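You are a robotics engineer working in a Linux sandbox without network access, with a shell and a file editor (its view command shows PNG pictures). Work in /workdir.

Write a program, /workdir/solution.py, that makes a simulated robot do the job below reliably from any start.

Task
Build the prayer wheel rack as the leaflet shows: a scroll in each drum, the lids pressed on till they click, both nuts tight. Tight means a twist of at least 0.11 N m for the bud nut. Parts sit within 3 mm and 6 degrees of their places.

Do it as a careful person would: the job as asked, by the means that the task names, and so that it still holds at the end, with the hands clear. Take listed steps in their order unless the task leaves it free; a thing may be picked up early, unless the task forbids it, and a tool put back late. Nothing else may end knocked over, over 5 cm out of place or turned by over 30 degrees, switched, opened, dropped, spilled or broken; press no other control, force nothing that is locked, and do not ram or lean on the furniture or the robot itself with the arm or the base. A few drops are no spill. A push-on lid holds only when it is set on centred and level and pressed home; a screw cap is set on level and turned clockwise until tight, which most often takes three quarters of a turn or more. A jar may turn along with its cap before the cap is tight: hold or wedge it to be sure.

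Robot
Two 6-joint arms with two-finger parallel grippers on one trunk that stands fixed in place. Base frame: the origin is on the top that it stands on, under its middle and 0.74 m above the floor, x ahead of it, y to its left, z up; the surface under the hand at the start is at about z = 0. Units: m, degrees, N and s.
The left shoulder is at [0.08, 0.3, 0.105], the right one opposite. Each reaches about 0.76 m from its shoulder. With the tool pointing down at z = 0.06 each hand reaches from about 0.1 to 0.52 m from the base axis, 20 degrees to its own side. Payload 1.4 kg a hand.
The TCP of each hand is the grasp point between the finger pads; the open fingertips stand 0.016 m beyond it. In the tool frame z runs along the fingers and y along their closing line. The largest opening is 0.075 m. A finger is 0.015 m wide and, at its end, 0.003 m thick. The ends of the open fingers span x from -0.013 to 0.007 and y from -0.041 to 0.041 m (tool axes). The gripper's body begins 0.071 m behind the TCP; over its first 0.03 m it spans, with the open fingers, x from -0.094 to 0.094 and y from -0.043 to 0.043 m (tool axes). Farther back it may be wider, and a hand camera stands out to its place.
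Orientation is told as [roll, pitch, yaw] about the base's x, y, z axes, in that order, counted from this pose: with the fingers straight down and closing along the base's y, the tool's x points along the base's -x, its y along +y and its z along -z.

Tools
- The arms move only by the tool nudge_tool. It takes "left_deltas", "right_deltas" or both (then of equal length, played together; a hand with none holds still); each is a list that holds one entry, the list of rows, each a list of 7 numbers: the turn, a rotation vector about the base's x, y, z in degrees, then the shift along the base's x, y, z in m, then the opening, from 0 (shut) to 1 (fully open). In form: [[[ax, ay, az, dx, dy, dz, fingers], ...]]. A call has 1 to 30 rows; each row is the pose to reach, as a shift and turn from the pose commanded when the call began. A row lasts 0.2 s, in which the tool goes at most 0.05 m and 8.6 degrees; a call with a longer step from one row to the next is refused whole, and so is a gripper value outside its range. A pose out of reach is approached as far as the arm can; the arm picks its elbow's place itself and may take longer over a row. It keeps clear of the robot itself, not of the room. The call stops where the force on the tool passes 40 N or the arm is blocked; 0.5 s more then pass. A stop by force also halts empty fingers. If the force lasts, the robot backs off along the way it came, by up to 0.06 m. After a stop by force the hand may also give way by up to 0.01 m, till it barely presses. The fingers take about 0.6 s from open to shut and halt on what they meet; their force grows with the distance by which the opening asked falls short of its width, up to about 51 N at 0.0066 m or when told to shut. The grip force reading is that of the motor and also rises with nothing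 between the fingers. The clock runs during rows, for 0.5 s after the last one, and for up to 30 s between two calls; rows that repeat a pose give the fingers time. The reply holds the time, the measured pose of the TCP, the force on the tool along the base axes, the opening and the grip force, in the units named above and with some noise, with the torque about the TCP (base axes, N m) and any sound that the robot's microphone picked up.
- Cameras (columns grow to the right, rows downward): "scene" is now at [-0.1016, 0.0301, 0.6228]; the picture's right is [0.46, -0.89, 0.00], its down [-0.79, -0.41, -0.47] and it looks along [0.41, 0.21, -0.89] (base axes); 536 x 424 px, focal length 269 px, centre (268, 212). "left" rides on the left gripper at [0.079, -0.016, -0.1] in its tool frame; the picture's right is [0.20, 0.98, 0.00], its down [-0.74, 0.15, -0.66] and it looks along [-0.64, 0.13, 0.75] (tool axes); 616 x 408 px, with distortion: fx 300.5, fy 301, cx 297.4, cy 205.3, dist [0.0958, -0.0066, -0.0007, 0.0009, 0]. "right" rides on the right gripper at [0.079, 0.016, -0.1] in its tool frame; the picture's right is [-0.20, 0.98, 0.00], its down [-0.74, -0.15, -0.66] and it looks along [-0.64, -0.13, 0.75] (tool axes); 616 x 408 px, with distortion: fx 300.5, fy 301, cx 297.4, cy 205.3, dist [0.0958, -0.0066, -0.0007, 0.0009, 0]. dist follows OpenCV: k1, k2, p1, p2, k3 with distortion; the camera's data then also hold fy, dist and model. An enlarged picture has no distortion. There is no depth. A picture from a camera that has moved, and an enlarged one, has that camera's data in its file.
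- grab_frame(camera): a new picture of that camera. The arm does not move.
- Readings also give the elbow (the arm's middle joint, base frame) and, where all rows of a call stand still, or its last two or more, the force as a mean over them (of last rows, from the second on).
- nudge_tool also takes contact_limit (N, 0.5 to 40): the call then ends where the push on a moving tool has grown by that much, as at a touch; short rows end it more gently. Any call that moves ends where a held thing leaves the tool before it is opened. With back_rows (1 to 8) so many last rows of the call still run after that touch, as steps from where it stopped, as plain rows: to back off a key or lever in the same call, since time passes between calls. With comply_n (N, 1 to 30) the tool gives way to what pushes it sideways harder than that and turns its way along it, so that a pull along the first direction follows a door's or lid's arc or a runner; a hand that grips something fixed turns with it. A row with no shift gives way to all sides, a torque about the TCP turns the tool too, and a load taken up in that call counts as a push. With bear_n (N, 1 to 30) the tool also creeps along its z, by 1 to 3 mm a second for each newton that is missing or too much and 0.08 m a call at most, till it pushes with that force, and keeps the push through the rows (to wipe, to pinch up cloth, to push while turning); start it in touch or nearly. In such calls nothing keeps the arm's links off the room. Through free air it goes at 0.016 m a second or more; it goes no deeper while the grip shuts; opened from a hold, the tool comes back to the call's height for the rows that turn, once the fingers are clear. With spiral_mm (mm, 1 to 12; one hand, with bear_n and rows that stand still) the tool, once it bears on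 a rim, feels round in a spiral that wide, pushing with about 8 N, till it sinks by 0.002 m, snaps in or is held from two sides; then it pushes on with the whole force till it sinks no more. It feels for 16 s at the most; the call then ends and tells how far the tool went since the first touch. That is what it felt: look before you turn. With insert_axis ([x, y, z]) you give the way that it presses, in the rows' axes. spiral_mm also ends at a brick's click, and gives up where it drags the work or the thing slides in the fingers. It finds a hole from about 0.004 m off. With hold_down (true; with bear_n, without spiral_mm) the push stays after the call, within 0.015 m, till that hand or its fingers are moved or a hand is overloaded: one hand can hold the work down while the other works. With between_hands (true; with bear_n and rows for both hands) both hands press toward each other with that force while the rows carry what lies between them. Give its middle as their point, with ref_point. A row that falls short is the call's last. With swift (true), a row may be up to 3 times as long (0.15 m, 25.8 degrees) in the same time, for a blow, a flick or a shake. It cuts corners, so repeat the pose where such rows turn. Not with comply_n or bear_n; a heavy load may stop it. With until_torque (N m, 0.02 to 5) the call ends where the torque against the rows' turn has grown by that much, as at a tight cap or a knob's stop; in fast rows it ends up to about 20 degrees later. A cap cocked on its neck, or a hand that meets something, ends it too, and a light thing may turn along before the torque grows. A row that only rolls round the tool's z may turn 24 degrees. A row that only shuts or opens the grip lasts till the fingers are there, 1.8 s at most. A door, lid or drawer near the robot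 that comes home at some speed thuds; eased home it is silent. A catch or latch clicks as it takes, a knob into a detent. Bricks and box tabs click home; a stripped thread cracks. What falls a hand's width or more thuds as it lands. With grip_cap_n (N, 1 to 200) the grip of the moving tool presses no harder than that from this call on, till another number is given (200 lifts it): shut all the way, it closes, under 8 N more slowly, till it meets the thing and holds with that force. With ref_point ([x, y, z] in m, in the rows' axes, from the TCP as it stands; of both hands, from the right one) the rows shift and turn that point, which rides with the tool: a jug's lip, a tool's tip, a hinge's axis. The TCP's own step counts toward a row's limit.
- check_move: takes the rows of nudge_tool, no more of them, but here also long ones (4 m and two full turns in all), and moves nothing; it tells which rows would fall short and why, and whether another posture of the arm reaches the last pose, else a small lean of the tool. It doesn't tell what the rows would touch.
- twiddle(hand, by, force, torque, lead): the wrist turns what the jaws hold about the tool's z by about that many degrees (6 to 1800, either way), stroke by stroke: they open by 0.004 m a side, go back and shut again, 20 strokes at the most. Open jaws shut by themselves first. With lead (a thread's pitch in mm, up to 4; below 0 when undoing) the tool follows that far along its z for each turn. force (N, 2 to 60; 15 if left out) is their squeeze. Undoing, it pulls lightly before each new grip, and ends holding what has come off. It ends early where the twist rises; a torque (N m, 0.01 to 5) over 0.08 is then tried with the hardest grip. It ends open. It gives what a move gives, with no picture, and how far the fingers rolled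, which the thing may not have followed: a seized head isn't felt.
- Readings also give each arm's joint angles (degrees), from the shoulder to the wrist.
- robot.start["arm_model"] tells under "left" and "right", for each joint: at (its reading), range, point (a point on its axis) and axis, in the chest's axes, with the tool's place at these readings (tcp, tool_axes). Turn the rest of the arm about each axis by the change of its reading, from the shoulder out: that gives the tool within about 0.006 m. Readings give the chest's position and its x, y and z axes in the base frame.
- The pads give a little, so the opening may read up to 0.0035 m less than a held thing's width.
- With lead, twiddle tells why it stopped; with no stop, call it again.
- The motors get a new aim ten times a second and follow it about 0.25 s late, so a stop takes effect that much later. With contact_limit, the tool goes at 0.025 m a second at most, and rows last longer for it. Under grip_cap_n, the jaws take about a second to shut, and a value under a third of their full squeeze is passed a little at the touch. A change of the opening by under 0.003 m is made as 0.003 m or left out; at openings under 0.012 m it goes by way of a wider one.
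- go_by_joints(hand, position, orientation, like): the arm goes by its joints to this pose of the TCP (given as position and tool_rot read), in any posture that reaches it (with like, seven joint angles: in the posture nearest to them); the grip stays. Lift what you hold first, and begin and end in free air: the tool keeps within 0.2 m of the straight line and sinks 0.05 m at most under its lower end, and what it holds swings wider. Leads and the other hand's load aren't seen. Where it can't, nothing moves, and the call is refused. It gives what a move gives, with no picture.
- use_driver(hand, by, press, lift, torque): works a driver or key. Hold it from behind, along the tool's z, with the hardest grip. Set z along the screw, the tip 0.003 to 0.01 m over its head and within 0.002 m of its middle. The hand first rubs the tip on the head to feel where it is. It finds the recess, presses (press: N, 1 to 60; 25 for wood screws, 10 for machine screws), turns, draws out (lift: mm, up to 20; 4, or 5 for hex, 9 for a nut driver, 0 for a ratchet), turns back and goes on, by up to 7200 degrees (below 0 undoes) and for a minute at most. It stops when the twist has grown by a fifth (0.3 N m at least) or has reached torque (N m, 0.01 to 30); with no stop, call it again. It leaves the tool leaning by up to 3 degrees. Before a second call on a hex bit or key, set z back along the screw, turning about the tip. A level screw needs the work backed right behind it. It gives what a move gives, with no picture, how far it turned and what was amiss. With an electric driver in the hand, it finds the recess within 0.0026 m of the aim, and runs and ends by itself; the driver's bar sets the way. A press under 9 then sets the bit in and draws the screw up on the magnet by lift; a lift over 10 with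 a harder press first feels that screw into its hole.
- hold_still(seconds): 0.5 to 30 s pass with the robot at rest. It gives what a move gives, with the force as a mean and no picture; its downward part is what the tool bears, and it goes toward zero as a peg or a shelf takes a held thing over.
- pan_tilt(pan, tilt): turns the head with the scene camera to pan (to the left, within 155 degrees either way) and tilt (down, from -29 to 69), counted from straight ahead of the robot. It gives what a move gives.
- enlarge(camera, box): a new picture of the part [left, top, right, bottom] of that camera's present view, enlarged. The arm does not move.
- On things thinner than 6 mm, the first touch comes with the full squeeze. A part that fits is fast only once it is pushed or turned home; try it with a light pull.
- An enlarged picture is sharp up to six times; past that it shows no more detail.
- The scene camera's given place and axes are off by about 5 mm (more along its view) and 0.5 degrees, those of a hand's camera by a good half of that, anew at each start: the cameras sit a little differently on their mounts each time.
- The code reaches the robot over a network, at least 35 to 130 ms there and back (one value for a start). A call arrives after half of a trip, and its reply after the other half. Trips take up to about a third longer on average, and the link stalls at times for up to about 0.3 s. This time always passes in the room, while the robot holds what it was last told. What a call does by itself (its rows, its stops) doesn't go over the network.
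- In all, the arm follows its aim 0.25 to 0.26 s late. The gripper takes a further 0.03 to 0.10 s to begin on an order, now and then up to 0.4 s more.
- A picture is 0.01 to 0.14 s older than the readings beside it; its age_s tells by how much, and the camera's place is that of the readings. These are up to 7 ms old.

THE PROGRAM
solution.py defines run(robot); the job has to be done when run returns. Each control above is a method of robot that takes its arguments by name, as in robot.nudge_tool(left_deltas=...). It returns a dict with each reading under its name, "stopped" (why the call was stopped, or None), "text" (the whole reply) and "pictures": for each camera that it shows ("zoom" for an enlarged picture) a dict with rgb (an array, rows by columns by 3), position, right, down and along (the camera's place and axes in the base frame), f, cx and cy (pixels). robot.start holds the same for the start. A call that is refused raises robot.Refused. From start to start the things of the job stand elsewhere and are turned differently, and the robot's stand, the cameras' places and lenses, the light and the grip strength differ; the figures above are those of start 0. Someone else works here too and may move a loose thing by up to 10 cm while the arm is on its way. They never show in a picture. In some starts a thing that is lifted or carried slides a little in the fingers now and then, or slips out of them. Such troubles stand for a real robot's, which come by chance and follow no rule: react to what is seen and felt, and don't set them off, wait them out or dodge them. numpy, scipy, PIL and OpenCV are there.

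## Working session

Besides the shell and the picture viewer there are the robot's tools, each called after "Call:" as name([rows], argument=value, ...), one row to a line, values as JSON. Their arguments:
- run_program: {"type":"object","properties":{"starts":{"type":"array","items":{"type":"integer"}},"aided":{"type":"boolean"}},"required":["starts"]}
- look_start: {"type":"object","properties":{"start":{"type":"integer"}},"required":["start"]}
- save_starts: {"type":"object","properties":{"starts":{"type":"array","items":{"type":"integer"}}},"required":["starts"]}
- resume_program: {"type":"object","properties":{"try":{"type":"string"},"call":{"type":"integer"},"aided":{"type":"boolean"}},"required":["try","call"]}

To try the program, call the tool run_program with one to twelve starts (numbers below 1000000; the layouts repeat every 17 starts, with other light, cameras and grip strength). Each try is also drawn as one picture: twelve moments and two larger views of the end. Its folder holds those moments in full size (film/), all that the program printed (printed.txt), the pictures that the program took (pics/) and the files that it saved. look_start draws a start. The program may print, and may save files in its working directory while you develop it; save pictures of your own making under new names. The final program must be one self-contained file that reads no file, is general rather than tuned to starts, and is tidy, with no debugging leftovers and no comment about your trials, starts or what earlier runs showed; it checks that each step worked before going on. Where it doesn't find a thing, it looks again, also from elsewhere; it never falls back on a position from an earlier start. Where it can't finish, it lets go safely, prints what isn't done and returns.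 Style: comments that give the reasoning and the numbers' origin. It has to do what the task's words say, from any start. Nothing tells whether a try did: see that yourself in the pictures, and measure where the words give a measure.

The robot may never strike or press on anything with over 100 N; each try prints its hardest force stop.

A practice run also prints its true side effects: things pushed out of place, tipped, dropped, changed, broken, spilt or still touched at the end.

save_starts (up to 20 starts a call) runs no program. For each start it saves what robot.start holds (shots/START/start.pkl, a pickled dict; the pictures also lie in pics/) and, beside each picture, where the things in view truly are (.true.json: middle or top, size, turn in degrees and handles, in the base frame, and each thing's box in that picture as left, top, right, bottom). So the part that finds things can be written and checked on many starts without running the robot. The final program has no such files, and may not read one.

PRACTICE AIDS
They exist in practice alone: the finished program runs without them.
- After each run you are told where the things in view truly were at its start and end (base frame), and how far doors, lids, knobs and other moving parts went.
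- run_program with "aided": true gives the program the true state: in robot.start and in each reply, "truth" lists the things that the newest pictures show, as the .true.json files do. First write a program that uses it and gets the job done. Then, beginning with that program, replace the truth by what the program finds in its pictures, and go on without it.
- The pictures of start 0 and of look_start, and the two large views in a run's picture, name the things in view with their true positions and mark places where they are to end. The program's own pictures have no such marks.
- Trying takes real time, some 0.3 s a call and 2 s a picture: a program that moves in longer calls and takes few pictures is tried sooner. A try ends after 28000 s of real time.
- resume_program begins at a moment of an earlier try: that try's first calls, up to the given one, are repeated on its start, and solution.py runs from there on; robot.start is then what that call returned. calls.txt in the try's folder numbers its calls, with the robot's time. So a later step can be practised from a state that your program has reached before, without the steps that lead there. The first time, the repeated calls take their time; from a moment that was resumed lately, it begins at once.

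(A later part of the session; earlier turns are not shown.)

```bash
cd /workdir && wc -l src/*.py && cat src/g_skills.py
```

```text
   151 src/a_geometry.py
   335 src/b_vision.py
   160 src/c_models.py
   318 src/d_arm.py
   434 src/e_world.py
   497 src/f_plan.py
   438 src/g_skills.py
   250 src/h_job.py
  2583 total


# ---------------------------------------------------------------------------------------------
# Handling. Every move near a part ends with a picture and is corrected from it.
# ---------------------------------------------------------------------------------------------

def examine(rig, view, thing, *doubts):
    """Find a thing in a view. A small part's distance shows only in its size, so it is enlarged."""
    if not rig.observe(view, thing, *doubts):
        return False
    if thing.name in ROUND:
        rig.observe(rig.closer(view, thing.middle(), 0.042 if thing.name == "drum" else 0.03), thing)
    return True


def look(rig, arm, thing=None):
    """Find the arm's load, and a thing on the table, in one picture of the hand's camera."""
    view = rig.picture(arm)
    if arm.load and not examine(rig, view, arm.load, *IN_HAND):
        raise Setback(f"the {arm.load.name} isn't seen in the fingers")
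    if thing:
        planned = thing.pose()
        # The rail leaves so little to be seen of the stand under it that a wide search would go
        # astray. What sits on the stand can't have gone far by itself.
        covered = arm.load and arm.load.name == "rail" and rig.from_stand(arm.load.middle()) < 0
        if not examine(rig, view, thing, *ON_TABLE[:2 if covered or thing.carrier else 3]):
            if thing in rig.loose():
                rig.lose(thing)
            raise Setback(f"the {thing.name} isn't seen where it was")
        if norm((thing.pose() - planned)[:3, 3]) > 0.015:  # more than the plan's margins allow for
            raise Setback(f"the {thing.name} isn't where the move was planned")
    return view


def inspect(rig, part):
    """See from three sides which way up a part is, for from one side several rests can look alike."""
    def novelty(cameras):  # best from other sides than before, and from about half way up
        rays = unit(cameras[:, :3, 3] - part.middle())
        return -np.max([rays @ ray for ray in sights] + [0.5 * np.abs(rays[:, 2] - 0.7)], 0)

    def support(match):
        def alike(spot, tilt):
            cosine = spot[:3, 0] @ match[2][:3, 0] if tilt % 180 else 1
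            return tilt == match[3] and (abs(cosine) if part.name in EITHER_WAY_UP else cosine) > 0.85

        return sum(max([0] + [m[0] - 1 for m in ballot if alike(*m[2:])]) for ballot in ballots) + 0.05 * (not match[3])

    sights, ballots = [], []
    for _ in range(3):
        arm, posture = vantage(rig, part.middle(), (0.17, 0.22, 0.3), novelty)
        travel(rig, arm, posture)
        view = rig.picture(arm)
        rig.observe_landmarks(view)
        view = rig.closer(view, part.middle(), 0.06)
        sights.append(unit(view.camera()[:3, 3] - part.middle()))
        ballots.append(rig.rests_seen(view, part))
    best = max(itertools.chain(*ballots), key=lambda match: support(match) + 0.01 * match[0], default=None)
    log("INSPECT", part.name, part.middle(), "was", part.tilt, np.array(sights), sorted({(round(float(support(m)), 2), m[3], int(round(heading(m[2][:3, 0]), -1))) for m in itertools.chain(*ballots)}, reverse=True)[:7])  #DEV
    if not best or support(best) < 0.25:
        rig.lose(part)
        raise Setback(f"the {part.name} isn't made out from close by")
    part.put(None, settled(best[2]), on_table(6, 8 if best[3] % 180 else 0.1), best[3])
    part.doubtful = False
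    rig.observe(view, part)
    # What stopped a rolling part, and is wider than a jar, is the leaflet's front.
    if rig.clutter[norm(GRID - part.middle(), axis=-1) < 0.14].min() < -0.075:
        rig.fronts.append(part.middle())


def align(rig, arm, thing, goal, point, degrees, mm, slack=0.2):
    """Look and correct till the tool is at goal() within these limits, judged at one of its points.
    With each try the limits grow by the share slack, for a stretched arm can't be set so finely."""
    for attempt in range(6):
        look(rig, arm, thing)
        off = norm(miss(arm.pose(), goal(), point) / np.sqrt(np.diag(spread(degrees, mm))))
        log("align", thing.name, attempt, "off %.2f" % off, miss(arm.pose(), goal(), point) * np.r_[[57.3] * 3, [1000] * 3])  #DEV
        if off < 1 + slack * attempt:
            return
        arm.settle(goal())
    raise Setback(f"the {arm.hand} hand doesn't come to rest at the {thing.name}")


def rise(arm, height):
    """Lift the hand straight up; it leans only from where the wrist can't go on without."""
    arm.follow(arm.posture(lifted(arm, arm.pose(), np.linspace(0, height, int(height / 0.015) + 2)[1:])), learn=0)


def check_grip(arm, kind):
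    """The pads give by up to 3.5 mm; outside of that the fingers hold something else, or nothing."""
    if not -4.5 * MM < arm.width - kind.width < 2 * MM:
        raise Setback(f"the fingers read {arm.width / MM:.1f} mm on a {kind.name}")


def reach_for(rig, arm, part, goal):
    """Bring the open fingers round a part; goal(height) is the tool's pose that far above the hold."""
    kind, arm.aim = part.kind, goal()
    arm.opening = open_width(kind) / OPEN
    travel(rig, arm, arm.posture(lifted(arm, goal(), 0.06)))
    look(rig, arm, part)
    top = carried(part.pose(), part_balls(part.name))[:, 2:].sum(1).max()
    above = top + 0.007 - tip_height(goal())  # the fingertips just clear the part
    lean = inv(goal(above)) @ lifted(arm, goal(), above)
    arm.line(goal(above) @ lean)
    align(rig, arm, part, lambda: goal(above) @ lean, kind.pad, 3, (4, 4, 5))
    arm.line(goal(), 0.008)
    align(rig, arm, part, goal, kind.pad, 2, (2.2, 2.2, 2))


def grip(rig, arm, part, hold, facing):
    kind = part.kind
    reach_for(rig, arm, part, lambda height=0.0: shift(z=height) @ part.pose() @ facing @ hold)
    # The pads centre the part and square it to themselves; its other offsets stay as they were.
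    line = np.abs(hold[:3, 1])
    offset = gap(inv(hold), inv(arm.pose()) @ part.pose() @ facing) * np.r_[line, 1 - line]
    arm.set_fingers(0, kind.grip)
    log("grip", kind.name, arm.width)  #DEV
    check_grip(arm, kind)
    part.put(arm, inv(hold) @ step(offset), spread((0.7, 1.2, 0.5), (1.2, 0.5, 1.2)), part.tilt)
    arm.load, part.kind = part, kind


def take(rig, arm, part, hold, facing):
    grip(rig, arm, part, hold, facing)
    rise(arm, 0.06)
    check_grip(arm, part.kind)
    look(rig, arm)
    log("held", part.name, gap(inv(hold), part.local()) * np.r_[[57.3] * 3, [1000] * 3])  #DEV


def let_go(arm, *where):
    """Open a little and note where the load now is, as for Thing.put."""
    part, width, arm.load = arm.load, arm.load.kind.width, None
    part.put(*where)
    arm.set_fingers(width + 0.007)


def set_down(rig, arm, spots):
    """Put the load on the handiest of these free spots. One that had fallen over is turned as far
    toward upright as the hand can go, or else laid so that it suits the next swing best."""
    part, grasped = arm.load, inv(arm.load.local())
    across, along = (turn(1, SLANTS) @ grasped)[:, 2, 1:3].T  # how the closing line and the fingers rise
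    downward = (along < -0.45) & (np.abs(across) < np.abs(across).min() + 0.15)
    tilts = SLANTS[downward] if part.tilt else [0]
    flats = np.reshape([spot @ headings(part.kind) for spot in spots], (-1, 1, 4, 4))
    poses = flats @ np.array([lying(part.name, tilt) for tilt in tilts])
    if part.tilt:
        rests, (drops, costs) = outcome(part.kind, tilts)[0], landings(rig, arm, part, poses @ grasped)
        costs += prospects(rig, part, spots)[0][downward].reshape(len(tilts), -1).T
        poses[..., 2, 3] += drops
    else:
        rests, costs = tilts, table_costs(rig, arm, part.kind, shift(z=2 * MM) @ poses @ grasped)
    if not np.isfinite(costs).any():
        raise Setback(f"the {part.name} can't be set down as it is held")
    i, j = np.unravel_index(costs.argmin(), costs.shape)

    def goal(height):
        return shift(z=height) @ poses[i, j] @ inv(part.local())

    arm.aim = goal(0)
    travel(rig, arm, arm.posture(lifted(arm, goal(0), 0.06)))
    check_grip(arm, part.kind)
    view = rig.picture(arm)
    examine(rig, view, part, *IN_HAND)  # if it isn't made out, the table will show where it is
    rig.observe_landmarks(view)
    arm.line(goal(0.012))
    arm.line(goal(-3 * MM), 0.005, learn=0)
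    off = (part.pose() - poses[i, j])[:3, 3]
    log("set down", part.name, part.middle(), "off", off / MM, "tilt", tilts[j], "rest", rests[j], "cost %.2f" % costs[i, j])  #DEV
    if off[2] > 8 * MM:
        raise Setback(f"the {part.name} doesn't get down to the table")
    spot = shift(*off[:2]) @ flats[i, 0] @ turn(2, 180 * (tilts[j] < 0))
    part.doubtful = bool(part.tilt)
    let_go(arm, None, spot, on_table(8, 5) if part.tilt else on_table(2, 1), rests[j])
    rise(arm, 0.06)
    if not part.doubtful:
        look(rig, arm, part)


def rake(rig, part):
    """Draw a part that is out of reach nearer with the loose rail, and lay the rail back."""
    rail = rig.loose("rail")[0]
    give = np.array([[raking(rig, arm, part, hold)[0] for hold in grasps(rail.kind)[0]] for arm in rig.arms])
    _, arm, moved, *how, spot = choose(rig, [rail], [give])
    home = moved.pose()
    take(rig, arm, moved, *how)
    if spot is not None:
        return set_down(rig, arm, [spot])
    hold = inv(rail.local())
    cost, poses = raking(rig, arm, part, hold)
    log("RAKE", part.name, part.middle(), arm.hand, "cost %.2f" % cost); checkpoint(rig, "rake")  #DEV
    if not np.isfinite(cost):
        raise Setback(f"the {part.name} can't be raked in with the rail as it is held")
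    above, behind, end = poses @ hold
    stroke = (end - behind)[:3, 3]
    arm.aim, pull = behind, shift(*stroke - 0.04 * unit(stroke))  # the first 4 cm only take up gap and give
    travel(rig, arm, arm.posture(above))
    check_grip(arm, rail.kind)
    # The camera can't see the rail's lower end. The stretched arm is soft, at under 0.1 N a mm, so
    # aiming 5 mm into the table only makes sure that the end brushes it.
    arm.line(shift(z=-5 * MM) @ behind, 0.008, learn=0)
    arm.line(shift(z=-5 * MM) @ end, 0.006, learn=0)
    part.put(None, pull @ settled(part.anchor), on_table(10), part.tilt)
    part.doubtful = True
    arm.line(pull @ above, learn=0)
    set_down(rig, arm, [home] + free_spots(rig, rail))
    inspect(rig, part)


def gauge(rig, arm, place, facing):
    """Stand the held nut on the rail for a moment. That tells its distance from the camera, which
    pictures alone give only to some 3 mm: too little to tell the stud's top from its thread."""
    nut = arm.load

    def spot():  # midway between the stud and the next hole
        return seat_of(rig, nut.kind, 0.8 * place) @ facing

    arm.line(shift(z=0.008) @ spot() @ inv(nut.local()))
    look(rig, arm, rig.stand)
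    arm.line(shift(z=-0.005) @ spot() @ inv(nut.local()), 0.004, learn=0)
    look(rig, arm, rig.stand)
    log("gauge", gap(spot(), nut.pose()) * np.r_[[57.3] * 3, [1000] * 3]); truth_error(rig, arm, nut)  #DEV
    if abs(gap(spot(), nut.pose())[5]) > 4.5 * MM:
        raise Setback("the nut didn't come to stand on the rail")
    rig.belief.impose(lambda: inv(spot()) @ nut.pose(), np.r_[rig.stand.slots(), nut.slots()], np.eye(4),
                      spread((1, 1, 90), (100, 100, 0.2)))
    log("gauged", gap(spot(), nut.pose()) * np.r_[[57.3] * 3, [1000] * 3], rig.belief.x[nut.bias]); truth_error(rig, arm, nut)  #DEV
    rise(arm, 0.018)


def peek(rig, arm, over):
    """Look at the stand from beside this pose, in which the rail would hide it. From 6 cm off, on
    the side on which the camera sits, the whole width of its base shows."""
    Q = arm.posture(lifted(arm, np.array([over @ shift(y=y * SIDE[arm.hand]) for y in (0.06, -0.06)]), 0.016))
    Q = Q[room_in_joints(Q) > 2]
    for posture in Q[room(rig, arm, Q, arm.width, burden(arm)) > 0.01][:1]:
        travel(rig, arm, posture)
        check_grip(arm, arm.load.kind)
        look(rig, arm, rig.stand)


def over_studs(rig, rail):
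    """How far the rail's underside is above the studs' tops, at each of its two outer holes."""
    return np.array([(rail.pose() @ shift(x * MM) - rig.stand.pose())[2, 3] for x in STUDS]) - STUD_TOP * MM


def grope(rig, arm):
    """Feel for the studs with the rail bearing lightly on them; tells if both holes have caught.
    The holes have only 1 mm of play, so the rail circles till one end drops, and then swings about
    that end. Friction takes up about half of each move, and a fast one would skip over the holes."""
    rail, t = arm.load, np.linspace(0, 1, 29)[1:]
    level = (shift(*rail.pose()[:2, 3], rig.stand.pose()[2, 3] + (STUD_TOP - 8) * MM)
             @ turn(2, heading(rail.pose()[:3, 0])))
    for tries_left in range(3, -1, -1):
        check_grip(arm, rail.kind)
        look(rig, arm)
        ends = over_studs(rig, rail)
        log("grope", ends / MM)  #DEV
        if ends.max() < -3.5 * MM or not tries_left:
            return ends.max() < -3.5 * MM
        if np.ptp(ends) > 4 * MM:
            hole = shift(STUDS[ends.argmin()] * MM)
            swings = turn(2, np.interp(t, (0, 0.25, 0.75, 1), (0, 2.3, -2.3, 0)))
            poses = shift(*((rail.pose() - level) @ hole)[:2, 3]) @ level @ hole @ swings @ inv(hole)
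        else:
            spiral = np.interp(t, (0, 0.1, 0.9, 1), (0, 2.5, 5.5, 0)) * MM * np.exp(4j * np.pi * t)
            poses = np.array([shift(point.real, point.imag) @ level for point in spiral])
        arm.follow(arm.posture(poses @ inv(rail.local())), learn=0)


def thread(rig, arm, place, facing):
    """Bring the load's hole over the tip of its spindle or stud, and a little way down on it."""
    part, kind = arm.load, arm.load.kind
    tip = kind.tip - kind.seat

    def goal(height, offset=np.eye(4)):
        return shift(z=height) @ seat_of(rig, kind, place) @ facing @ offset @ inv(part.local())

    arm.aim = goal(0)
    if kind.name == "rail":
        peek(rig, arm, goal(tip + 0.008))
    travel(rig, arm, arm.posture(lifted(arm, goal(tip + 0.008), 0.016)))
    check_grip(arm, kind)
    look(rig, arm, rig.stand)
    if kind.name == "nut":
        gauge(rig, arm, place, facing)
    push, enough = (6 * MM, NUT_ENTERS / 2 * MM) if kind.name == "nut" else (9 * MM, 3.5 * MM)
    # A hole catches a spindle's point within some 2 mm; the studs are blunter, and the rail gropes farther.
    # The camera looks along the part's x and is least sure of it, so a miss is first corrected that way.
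    catch = {"rail": 2.5, "nut": 1.5}.get(kind.name, 2) * MM
    for x, y in ((0, 0), (1, 0), (-1, 0), (0, 1), (0, -1), (2, 0), (-2, 0)):
        offset = shift(x * catch, y * catch)
        arm.settle(goal(tip + 0.005, offset))
        align(rig, arm, rig.stand, lambda: goal(tip + 0.005, offset), part.local()[:3, 3],
              (1.5, 1.5, 0.4) if kind.name == "rail" else (1.5, 1.5, 10), (0.9, 0.9, 3), slack=0.4)
        truth_error(rig, arm, part); checkpoint(rig, "hover " + kind.name)  #DEV
        arm.line(goal(tip - push, offset), 0.004, learn=0)
        check_grip(arm, kind)
        level = kind.name != "rail" or grope(rig, arm)
        rig.belief.loosen(rig.stand.slot, on_table(0.5, 0.2))
        look(rig, arm, rig.stand)
        error = gap(seat_of(rig, kind, place) @ shift(z=tip) @ facing, part.pose())
        log("threaded", kind.name, x, y, error * np.r_[[57.3] * 3, [1000] * 3]); truth_error(rig, arm, part)  #DEV
        if level and norm(error[3:5]) < 6 * MM and error[5] < -enough:  # too near to have gone down beside the tip
            part.place = place
            return
        arm.line(goal(tip + 0.008, offset), learn=0)
        look(rig, arm, rig.stand)
    raise Setback(f"the {kind.name} didn't go onto the tip")


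def height_left(rig, part):
    """How far above its seat a part on the stand is."""
    return (part.pose() - seat_of(rig, part.kind, part.place))[2, 3]


def press_home(rig, arm):
    """Press the lid down, harder and harder, till it clicks."""
    rest, knob = arm.command, apply(arm.load.local(), 0.02 * UP)
    for force in PRESSES:
        if not rig.clicked:
            arm.send([rest + arm.bearing(arm.q, knob, force)] * 3)
            log("press", force, arm.force, rig.clicked)  #DEV
    arm.send([rest] * 2)


def leave(rig, arm):
    """Let go of a part on its spindle or stud, and see that it lies where it should."""
    part, kind = arm.load, arm.load.kind
    facing = turn(2, heading((inv(rig.stand.pose()) @ part.pose())[:3, 0]))
    let_go(arm, rig.stand, shift(part.place * MM, 0, kind.rest) @ facing, spread((0.5, 0.5, 0.1), (0.4, 0.4, 1)))
    rig.belief.loosen(rig.stand.slot, on_table(0.7, 0.3))
    view = rig.picture(arm)
    rig.observe(view, rig.stand)
    seen = examine(rig, view, part, 0.0, spread((2, 2, 0.1), (1, 1, 10)))
    log("SEATED", kind.name, part.place, seen, part.local()[:3, 3] / MM); truth_error(rig, arm, part)  #DEV
    if kind.name == "rail" and not seen:  # one hole may have been taken for another
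        rig.lose(part)
        raise Setback("the rail isn't seen on its seat")
    # The drum's rim, 8 mm above the scroll's top, can pass for it.
    if part.local()[2, 3] - kind.rest > (12 if kind.name == "scroll" else 3) * MM:
        raise Setback(f"the {kind.name} sticks above its seat")
    if kind.name == "lid" and not rig.clicked:
        raise Setback("the lid didn't click")
    if kind.name != "nut":
        rig.finish(part)


def seat(rig, arm, drop=0.0):
    """Lower a threaded part to that far above its seat, and leave it. The spindle guides it now,
    and knows better than the camera where it belongs, so the hand just goes straight down."""
    part, kind = arm.load, arm.load.kind
    arm.line(shift(z=drop + kind.rest - kind.seat - height_left(rig, part)) @ arm.pose(), 0.01, learn=0)
    checkpoint(rig, "lowered " + kind.name)  #DEV
    if kind.name == "lid":
        press_home(rig, arm)
    leave(rig, arm)
    rise(arm, max(kind.tip - kind.seat - drop, kind.height) - kind.low + 0.025)


def put_on(rig, arm, places):
    """Put the load on the handiest of these places of the stand."""
    part, kind = arm.load, arm.load.kind
    poses = np.array([seat_of(rig, kind, place) @ headings(kind) for place in places]) @ inv(part.local())
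    costs, drops = seat_costs(rig, arm, kind, poses)
    if not np.isfinite(costs.min()):
        raise Setback(f"the {kind.name} can't be put on as it is held")
    i, j = np.unravel_index(costs.argmin(), costs.shape)
    log("put_on", kind.name, places[i], "facing", j, "drop", drops[i, j], "cost %.2f" % costs.min())  #DEV
    thread(rig, arm, places[i], headings(kind)[j])
    seat(rig, arm, drops[i, j])


def reseat(rig, part):
    """Take a part anew where it was left on its spindle, and push it the rest of the way."""
    arm, hold, facing = choose_hold(rig, part)
    if part.name == "rail":  # with an end on a stud's top it rocks
        rig.belief.loosen(part.slot, PERCHED)
    grip(rig, arm, part, hold, facing)
    if part.name == "rail" and not grope(rig, arm):
        part.place = None
        raise Setback("the rail has to be lifted off and put on anew")
    seat(rig, arm)


def tighten(rig, nut):
    """Screw a nut down stroke by stroke, turning the tilted hand about the stud, till it is tight."""
    arm, hold, arc = choose_stroke(rig, nut)
    kind = nut.kind

    def goal(height=0.0, yaw=arc[0]):
        return shift(z=height) @ nut.pose() @ turn(2, yaw) @ hold

    def twist(yaws, height=-2 * MM, **options):
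        """Turn through these facings, pressing down lightly, and read the torque about the stud."""
        arm.follow(arm.posture(goal(height, np.array(yaws))), learn=0, **options)
        value = (arm.torque + np.cross((arm.pose() - nut.pose())[:3, 3], arm.force))[2]
        log("twist", "%.0f %.3f" % (arc[0] - yaws[-1], value), "width %.1f" % (arm.width / MM))  #DEV
        return value

    def turn_back(yaws):
        """The open fingers go back higher up, where their tips can't catch the sides of the rail."""
        heights = np.minimum(np.arange(len(yaws)) / 2, 1) * HOP
        arm.follow(arm.posture(np.array([goal(*row) for row in zip(heights, yaws)][::-1])), learn=0)

    reach_for(rig, arm, nut, goal)
    free = [twist([yaw], HOP) for yaw in arc[1:5]][1:]  # what the joints' friction alone reads
    turn_back(arc[:5])
    for _ in range(int(TURNS * 360 / (arc[0] - arc[-1]))):
        checkpoint(rig, "stroke")  #DEV
        align(rig, arm, rig.stand, goal, kind.pad, 3, (2.2, 2.2, 2.5))
        examine(rig, rig.picture(arm), nut, spread(0.1, (0.05, 0.05, 0.5)))
        log("stroke", "height %.1f" % (height_left(rig, nut) / MM), "idle %.3f" % np.median(free)); truth_error(rig, arm, nut, True)  #DEV
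        # Each stroke begins as a short trial with a firm grip, under which the fingers slip only
        # at 0.3 N m or more. If the nut is free, the rest is turned with a grip that slips at a
        # quarter of that, so that the loose stand isn't dragged round when the nut meets the rail.
        arm.set_fingers(0, 35)
        check_grip(arm, kind)
        idle, yaw = np.median(free), arc[2]
        extra = [twist(arc[1:3]) - idle]
        while extra[-1] > TIGHT / 2.5 and sorted([0] + extra)[-2] < TIGHT and len(extra) < 7:
            yaw -= 3
            extra.append(twist([yaw]) - idle)
        tight = sorted([0] + extra)[-2] >= TIGHT  # twice, for one reading may be a stray one
        if not tight:
            free += [idle + extra[-1]] * bool(extra[-1] < TIGHT / 2.5)
            twist(np.r_[yaw, arc[arc < yaw]], grip_cap_n=8)
        arm.set_fingers(kind.width + 0.012)
        if tight:
            break
        turn_back(arc)
    else:
        raise Setback("the nut doesn't get tight")
    look(rig, arm, rig.stand)
    log("TIGHT", np.array(extra), "height %.1f" % (height_left(rig, nut) / MM)); truth_error(rig, arm, nut, True)  #DEV
    if height_left(rig, nut) > 3.5 * MM:  # it began 6 mm up, and its height is seen to some 3 mm
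        raise Setback("the nut sticks above the rail")
    rig.finish(nut)
    rise(arm, 0.05)
```

```bash
cd /workdir && cat src/h_job.py; grep " found \| thing " runs/044_start207/log.txt | cut -c1-160 | head -50
```

```text
# ---------------------------------------------------------------------------------------------
# The job
# ---------------------------------------------------------------------------------------------

PATIENCE = 24  # moves spent on one part after which the job is given up
TROUBLES = Setback, ValueError, IndexError, cv2.error  # the others come from a view or a plan with nothing in it


def glance(rig, arm):
    """Take in what a hand's camera sees from where it is."""
    view = rig.picture(arm)
    rig.observe_landmarks(view)
    rig.scan(view)
    rig.note_table(view)


def explore(rig, names, glances):
    """As long as parts are missing, look with the hands' cameras where the table wasn't seen bare."""
    def near(points, reach):
        return np.exp(-(np.min([norm((GRID - point)[..., :2], axis=-1) for point in points], 0) / reach) ** 2)

    for arm in rig.arms:
        if any(map(rig.missing, names)) and not arm.load:
            glance(rig, arm)
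    # Parts stand within some 0.2 m of one another, and one that fell is most likely close by.
    # Most of what looks like clutter is clutter, but a part may stand hidden behind it.
    worth = near([thing.middle() for thing in rig.things], 0.18)
    worth += sum(8 * near([point], 0.12) for name, point in rig.lost.items() if rig.missing(name))
    worth *= (from_bases(GRID) < 0.78) * (0.15 + (rig.clutter > 0)) * (norm(GRID, axis=-1) > 0.05)
    for body in FEET + rig.things:
        worth[body.distance(GRID) < 0.015] = 0
    for _ in range(glances):
        if not any(map(rig.missing, names)):
            break
        unseen = cv2.GaussianBlur(worth * ~rig.searched, (0, 0), 2)
        cells = np.unravel_index(np.argsort(-unseen, None)[:400], unseen.shape)
        point = GRID[cells][0]
        worth *= 1 - 0.9 * near([point], 0.06)
        log("explore", point, unseen.max(), [n for n in names if rig.missing(n)])  #DEV
        with contextlib.suppress(Setback):
            arm, posture = vantage(rig, point + 0.01 * UP, (0.22, 0.3, 0.42, 0.56),
                                   lambda cameras: coverage(cameras, GRID[cells]) @ unseen[cells] / unseen[cells].sum())
            travel(rig, arm, posture)
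            worth[cells] *= 1 - 0.6 * (coverage(arm.pose() @ arm.lens, GRID[cells]) > 0)
            glance(rig, arm)


def look_on_stand(rig, kind):
    """A part that fell over its spindle or stud, and isn't on the table, may have dropped onto it.
    The rail may also have stayed on the studs' tops, with both of its ends or with one."""
    high = kind.tip - kind.seat
    perches = [shift(z=high * (a + b) / 2) @ turn(1, np.degrees(high * (a - b) / (np.ptp(STUDS) * MM)))
               for a, b in itertools.product(range(1 + (kind.name == "rail")), repeat=2)]
    for place in rig.open_places(kind.name) if kind.name in rig.lost else ():
        top = apply(seat_of(rig, kind, place), (kind.height + 0.02) * UP)
        if not rig.missing(kind.name) or norm((top - rig.lost[kind.name])[:2]) > 0.03:
            continue
        arm, posture = vantage(rig, top, (0.22, 0.3), lambda cameras: coverage(cameras, top[None])[:, 0])
        travel(rig, arm, posture)
        part, shares = Thing(rig.belief, kind.name, np.eye(4), on_table(1)), []
        view = rig.closer(look(rig, arm, rig.stand), top - 0.02 * UP, part.size)
        doubt = PERCHED if kind.name == "rail" else spread((1, 1, 0.1), (0.5, 0.5, 2))
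        for perch in perches:
            part.put(rig.stand, shift(place * MM, 0, kind.rest) @ perch, doubt)
            shares.append(rig.seek(view, part)[0])
        part.put(rig.stand, shift(place * MM, 0, kind.rest) @ perches[np.argmax(shares)], doubt)
        if rig.observe(view, part):
            part.place = place
            rig.things.append(part)
            if kind.name in ("bush", "drum", "scroll") and height_left(rig, part) < 3 * MM:
                rig.finish(part)


def calibrate(rig, arm):
    """Learn an arm's errors by looking at the stand from three postures, at first from well clear."""
    visited = []
    for margin in (0.07, 0.05, 0.04):
        Q = outlooks(rig, arm, rig.stand.middle(), (0.26, 0.33, 0.42, 0.52), margin)
        if len(Q):
            novelty = np.min([norm(Q - q, axis=1) for q in visited], 0) if visited else -norm(Q - tucked(arm, 0), axis=1)
            visited.append(Q[np.argmax(np.minimum(novelty, 70) - 0.1 * norm(Q - arm.q, axis=1))])
            with contextlib.suppress(Setback):
                travel(rig, arm, visited[-1])
                rig.observe(rig.picture(arm), rig.stand, *ON_TABLE)
            report(rig, arm)  #DEV


def prepare(rig):
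    """Draw the arms in, turn them out of the scene camera's way as far as walls allow, and find the things."""
    for arm in rig.arms[::-1]:
        rig.observe_fingers(rig.picture(arm))
        start = arm.pose()
        with contextlib.suppress(Setback):
            arm.swing([arm.posture(lifted(arm, shift(*-0.08 * (start[:3, 3] - base_of(arm.hand))) @ start, 0.05)),
                       tucked(arm, arm.q[0])])
        rig.note_table(rig.overview(60 * SIDE[arm.hand]))
    for outward in (60, 0, 30):
        if not rig.stand:
            for arm in rig.arms:
                Q = np.array([tucked(arm, angle * SIDE[arm.hand]) for angle in np.linspace(outward, 0, 5)])
                with contextlib.suppress(Setback):
                    arm.swing([Q[np.minimum(room(rig, arm, Q, OPEN), 0.015).argmax()]])
            rig.survey()
    if not rig.stand:
        raise Setback("the stand wasn't found")
    for arm in rig.arms:
        calibrate(rig, arm)
        view = rig.overview(60 * SIDE[arm.hand])  # with the arm over here, what it hid comes into view
        rig.scan(view)
        rig.note_table(view)
        with contextlib.suppress(Setback):
            park(rig, arm)
    explore(rig, KINDS, 4)


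def out_of_reach(rig, kind, setbacks):
    """A part that should be raked in now. The rail is the rake, so the nuts are seen to before it goes on.
    What a hand can just about get at is raked too, but taken as it is at every third try."""
    parts = rig.loose("nut" if kind.name == "rail" else kind.name) if rig.open_places("rail") else []
    far = [part for part in parts if from_bases(part.middle()) > HANDY + 0.02 and (9 if setbacks % 3 < 2 else np.inf)
           <= (9 if part.tilt else hold_costs(rig, part, part.pose())[0].min())]
    return far[0] if far and (kind.name == "rail" or far == parts) else None


def advance(rig, kind, setbacks):
    """Do the next thing that brings a part of this kind nearer to being fast in its place."""
    places, far = rig.open_places(kind.name), out_of_reach(rig, kind, setbacks)
    holder = next((arm for arm in rig.arms if arm.load), None)
    doubtful = [part for part in rig.loose(kind.name) if part.doubtful]
    fallen = [part for part in rig.loose(kind.name) if part.tilt]
    if holder and setbacks % 2 and holder.load.kind is kind and not (far and kind.name == "rail"):
        put_on(rig, holder, places)
    elif holder:  # a second try didn't help, so the part is taken anew
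        set_down(rig, holder, free_spots(rig, holder.load))
    elif rig.seated(kind.name):
        (tighten if kind.name == "nut" else reseat)(rig, rig.seated(kind.name)[0])
    elif far and rig.loose("rail"):
        rake(rig, far)
    elif doubtful:
        inspect(rig, doubtful[0])
    elif fallen:
        arm, *how, spots = choose_turn(rig, fallen[0])
        take(rig, arm, *how)
        set_down(rig, arm, spots)
    elif rig.loose(kind.name):
        k, arm, *how, spot = choose(rig, rig.loose(kind.name), [giving(rig, kind, place) for place in places])
        take(rig, arm, *how)
        if spot is None:
            put_on(rig, arm, [places[k]])
        else:
            set_down(rig, arm, [spot])
    else:
        raise Setback(f"no {kind.name} is to be found")


def back_off(rig, arm):
    """Lift a hand clear of whatever it was at. It keeps its load, unless that is on the stand."""
    if arm.aim is not None:
        arm.shunned, arm.aim = arm.shunned + [arm.aim], None
    if arm.load and arm.load.place is not None:
        with contextlib.suppress(Setback):  # if it isn't home, it stays on the list
            leave(rig, arm)
    if arm.load:
        try:
            check_grip(arm, arm.load.kind)
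        except Setback:
            rig.lose(arm.load, fell=True)
            arm.load = None
    if not arm.load and arm.opening == 0:
        arm.set_fingers(arm.width + 0.012)
    low = carried(arm.pose(), hand_balls(arm.hand, arm.width))[:, 2].min()
    low = min(low, *carried(arm.pose(), burden(arm))[:, 2]) if arm.load else low
    if low < 0.15:  # the stand with its nuts is that high
        rise(arm, 0.16 - low)
        arm.lose_track()
    try:
        park(rig, arm)
    except Setback:  # the other arm may have to make way first
        park(rig, rig.other(arm), arm.balls(every=10))
        park(rig, arm)


def lower_first(rig):
    """The hand that was at work has to leave first, for the other one may be making room for it."""
    return sorted(rig.arms, key=lambda arm: tip_height(arm.pose()))


def recover(rig, kind):
    """Clear the hands out of the way and look at everything again."""
    for arm in lower_first(rig):
        back_off(rig, arm)
    rig.searched[:] = False
    rig.survey()
    explore(rig, [kind.name], 3)
    look_on_stand(rig, kind)
    explore(rig, [kind.name], 5)


def build(rig):
    """Put the parts on kind by kind. Whatever goes wrong, the answer is to back off and look again."""
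    for kind in KINDS.values():
        while rig.open_places(kind.name):
            done, setbacks, troubled = len(rig.done), 0, False
            for _ in range(PATIENCE):
                try:
                    if troubled:
                        recover(rig, kind)
                    troubled = False
                    checkpoint(rig, kind.name)  #DEV
                    if len(rig.done) == done:
                        advance(rig, kind, setbacks)
                except TROUBLES as trouble:
                    log("SETBACK", trouble, "" if isinstance(trouble, Setback) else crash())  #DEV
                    print(f"{kind.name}: {trouble}")
                    setbacks, troubled = setbacks + 1, True
                if len(rig.done) > done and not troubled:
                    break
            else:
                return


def stow(rig):
    """Leave both hands empty and clear of the work."""
    for arm in lower_first(rig):
        for _ in range(3):
            with contextlib.suppress(*TROUBLES):
                back_off(rig, arm)
            if arm.load:
                with contextlib.suppress(*TROUBLES):
                    set_down(rig, arm, free_spots(rig, arm.load))
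            elif tip_height(arm.pose()) > 0.17:
                break


def run(robot):
    rig = Rig(robot)
    try:
        prepare(rig)
    except TROUBLES as trouble:
        log("SETBACK", trouble, crash())  #DEV
        print(f"at the start: {trouble}")
    report(rig)  #DEV
    if rig.stand:
        build(rig)
        stow(rig)
    undone = [f"{len(rig.open_places(name))} x {name}" for name in KINDS if rig.open_places(name)]
    print("Not done: " + ", ".join(undone) if undone else "The rack is built.")
    log("FINISHED", undone, "real %.0f cpu %.0f" % (_time.time() - DEV.t0, _time.process_time()))  #DEV
  17   15.1 found scroll [ 0.0961 -0.159   0.0185] tilt 0 heading -0
  19   15.1 found drum [ 0.3564 -0.0223  0.024 ] tilt 0 heading -0
  21   15.1 found lid [0.1733 0.0897 0.013 ] tilt 0 heading -0
  23   15.1 found scroll [0.3451 0.1198 0.0185] tilt 0 heading 0
  25   15.1 found nut [ 0.0584 -0.0553  0.0135] tilt 0 heading -0
  26   15.1 found bush [ 0.3773 -0.1889  0.0045] tilt 0 heading 0
  27   15.1 found bush [0.4378 0.0016 0.0045] tilt 0 heading -0
  30   22.4 found stand [ 0.3042 -0.2335  0.05  ] tilt 0 heading 90
  31   22.4 found rail [ 0.2135 -0.2226  0.0075] tilt 0 heading 84
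  33   22.4 found scroll [ 0.4144 -0.487   0.0185] tilt 0 heading -0
  34   22.4 found drum [ 0.4755 -0.1854  0.024 ] tilt 0 heading 0
  46   30.4 found drum [ 0.1036 -0.4885  0.024 ] tilt 0 heading 0
  49   30.4 found nut [ 0.1525 -0.672   0.0135] tilt 0 heading -0
  51   30.4 found bush [ 0.3778 -0.1915  0.0045] tilt 0 heading -0
 118   87.0 found lid [ 0.3602 -0.5865  0.013 ] tilt 0 heading -0
 119   87.0 found lid [ 0.255  -0.6643  0.013 ] tilt 0 heading -0
 144  117.9 found bush [ 0.1745 -0.4836  0.0045] tilt 0 heading 0
 144  117.9 thing scroll [ 0.0987 -0.1643  0.    ] -0.0 NoneType
 144  117.9 thing drum [ 0.3575 -0.0258 -0.0001] -0.0 NoneType
 144  117.9 thing lid [ 0.1741  0.085  -0.    ] -0.0 NoneType
 144  117.9 thing scroll [ 0.3452  0.1163 -0.    ] 0.0 NoneType
 144  117.9 thing nut [ 0.0603 -0.0605  0.    ] -0.0 NoneType
 144  117.9 thing bush [ 0.4376 -0.0009  0.0001] -0.0 NoneType
 144  117.9 thing stand [ 0.2999 -0.2376  0.0001] 89.9 NoneType
 144  117.9 thing rail [ 0.2096 -0.2255 -0.    ] 85.0 NoneType
 144  117.9 thing scroll [ 0.4125 -0.4885  0.    ] -0.0 NoneType
 144  117.9 thing drum [ 0.4714 -0.1864 -0.    ] 0.0 NoneType
 144  117.9 thing drum [ 0.1037 -0.4897 -0.    ] 0.0 NoneType
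 144  117.9 thing nut [ 0.1527 -0.6735  0.    ] 0.0 NoneType
 144  117.9 thing bush [ 0.3783 -0.1925 -0.    ] -0.0 NoneType
 144  117.9 thing lid [ 0.3609 -0.5872 -0.    ] -0.0 NoneType
 144  117.9 thing lid [ 0.2555 -0.6651 -0.    ] -0.0 NoneType
 144  117.9 thing bush [ 0.1745 -0.4836 -0.    ] 0.0 NoneType
 198  185.3 TEXT nudge_tool right joints allow a turn about the tool's z of: [110.0, -130.0] | stopped in row 5 (right hand): the held thing left the tool; the 
 198  185.3 SETBACK the right arm stopped: stopped in row 5 (right hand): the held thing left the tool; the commanded pose is now the measured one 
 209  194.0 found bush [ 0.3873 -0.1961  0.0045] tilt 0 heading -0
```

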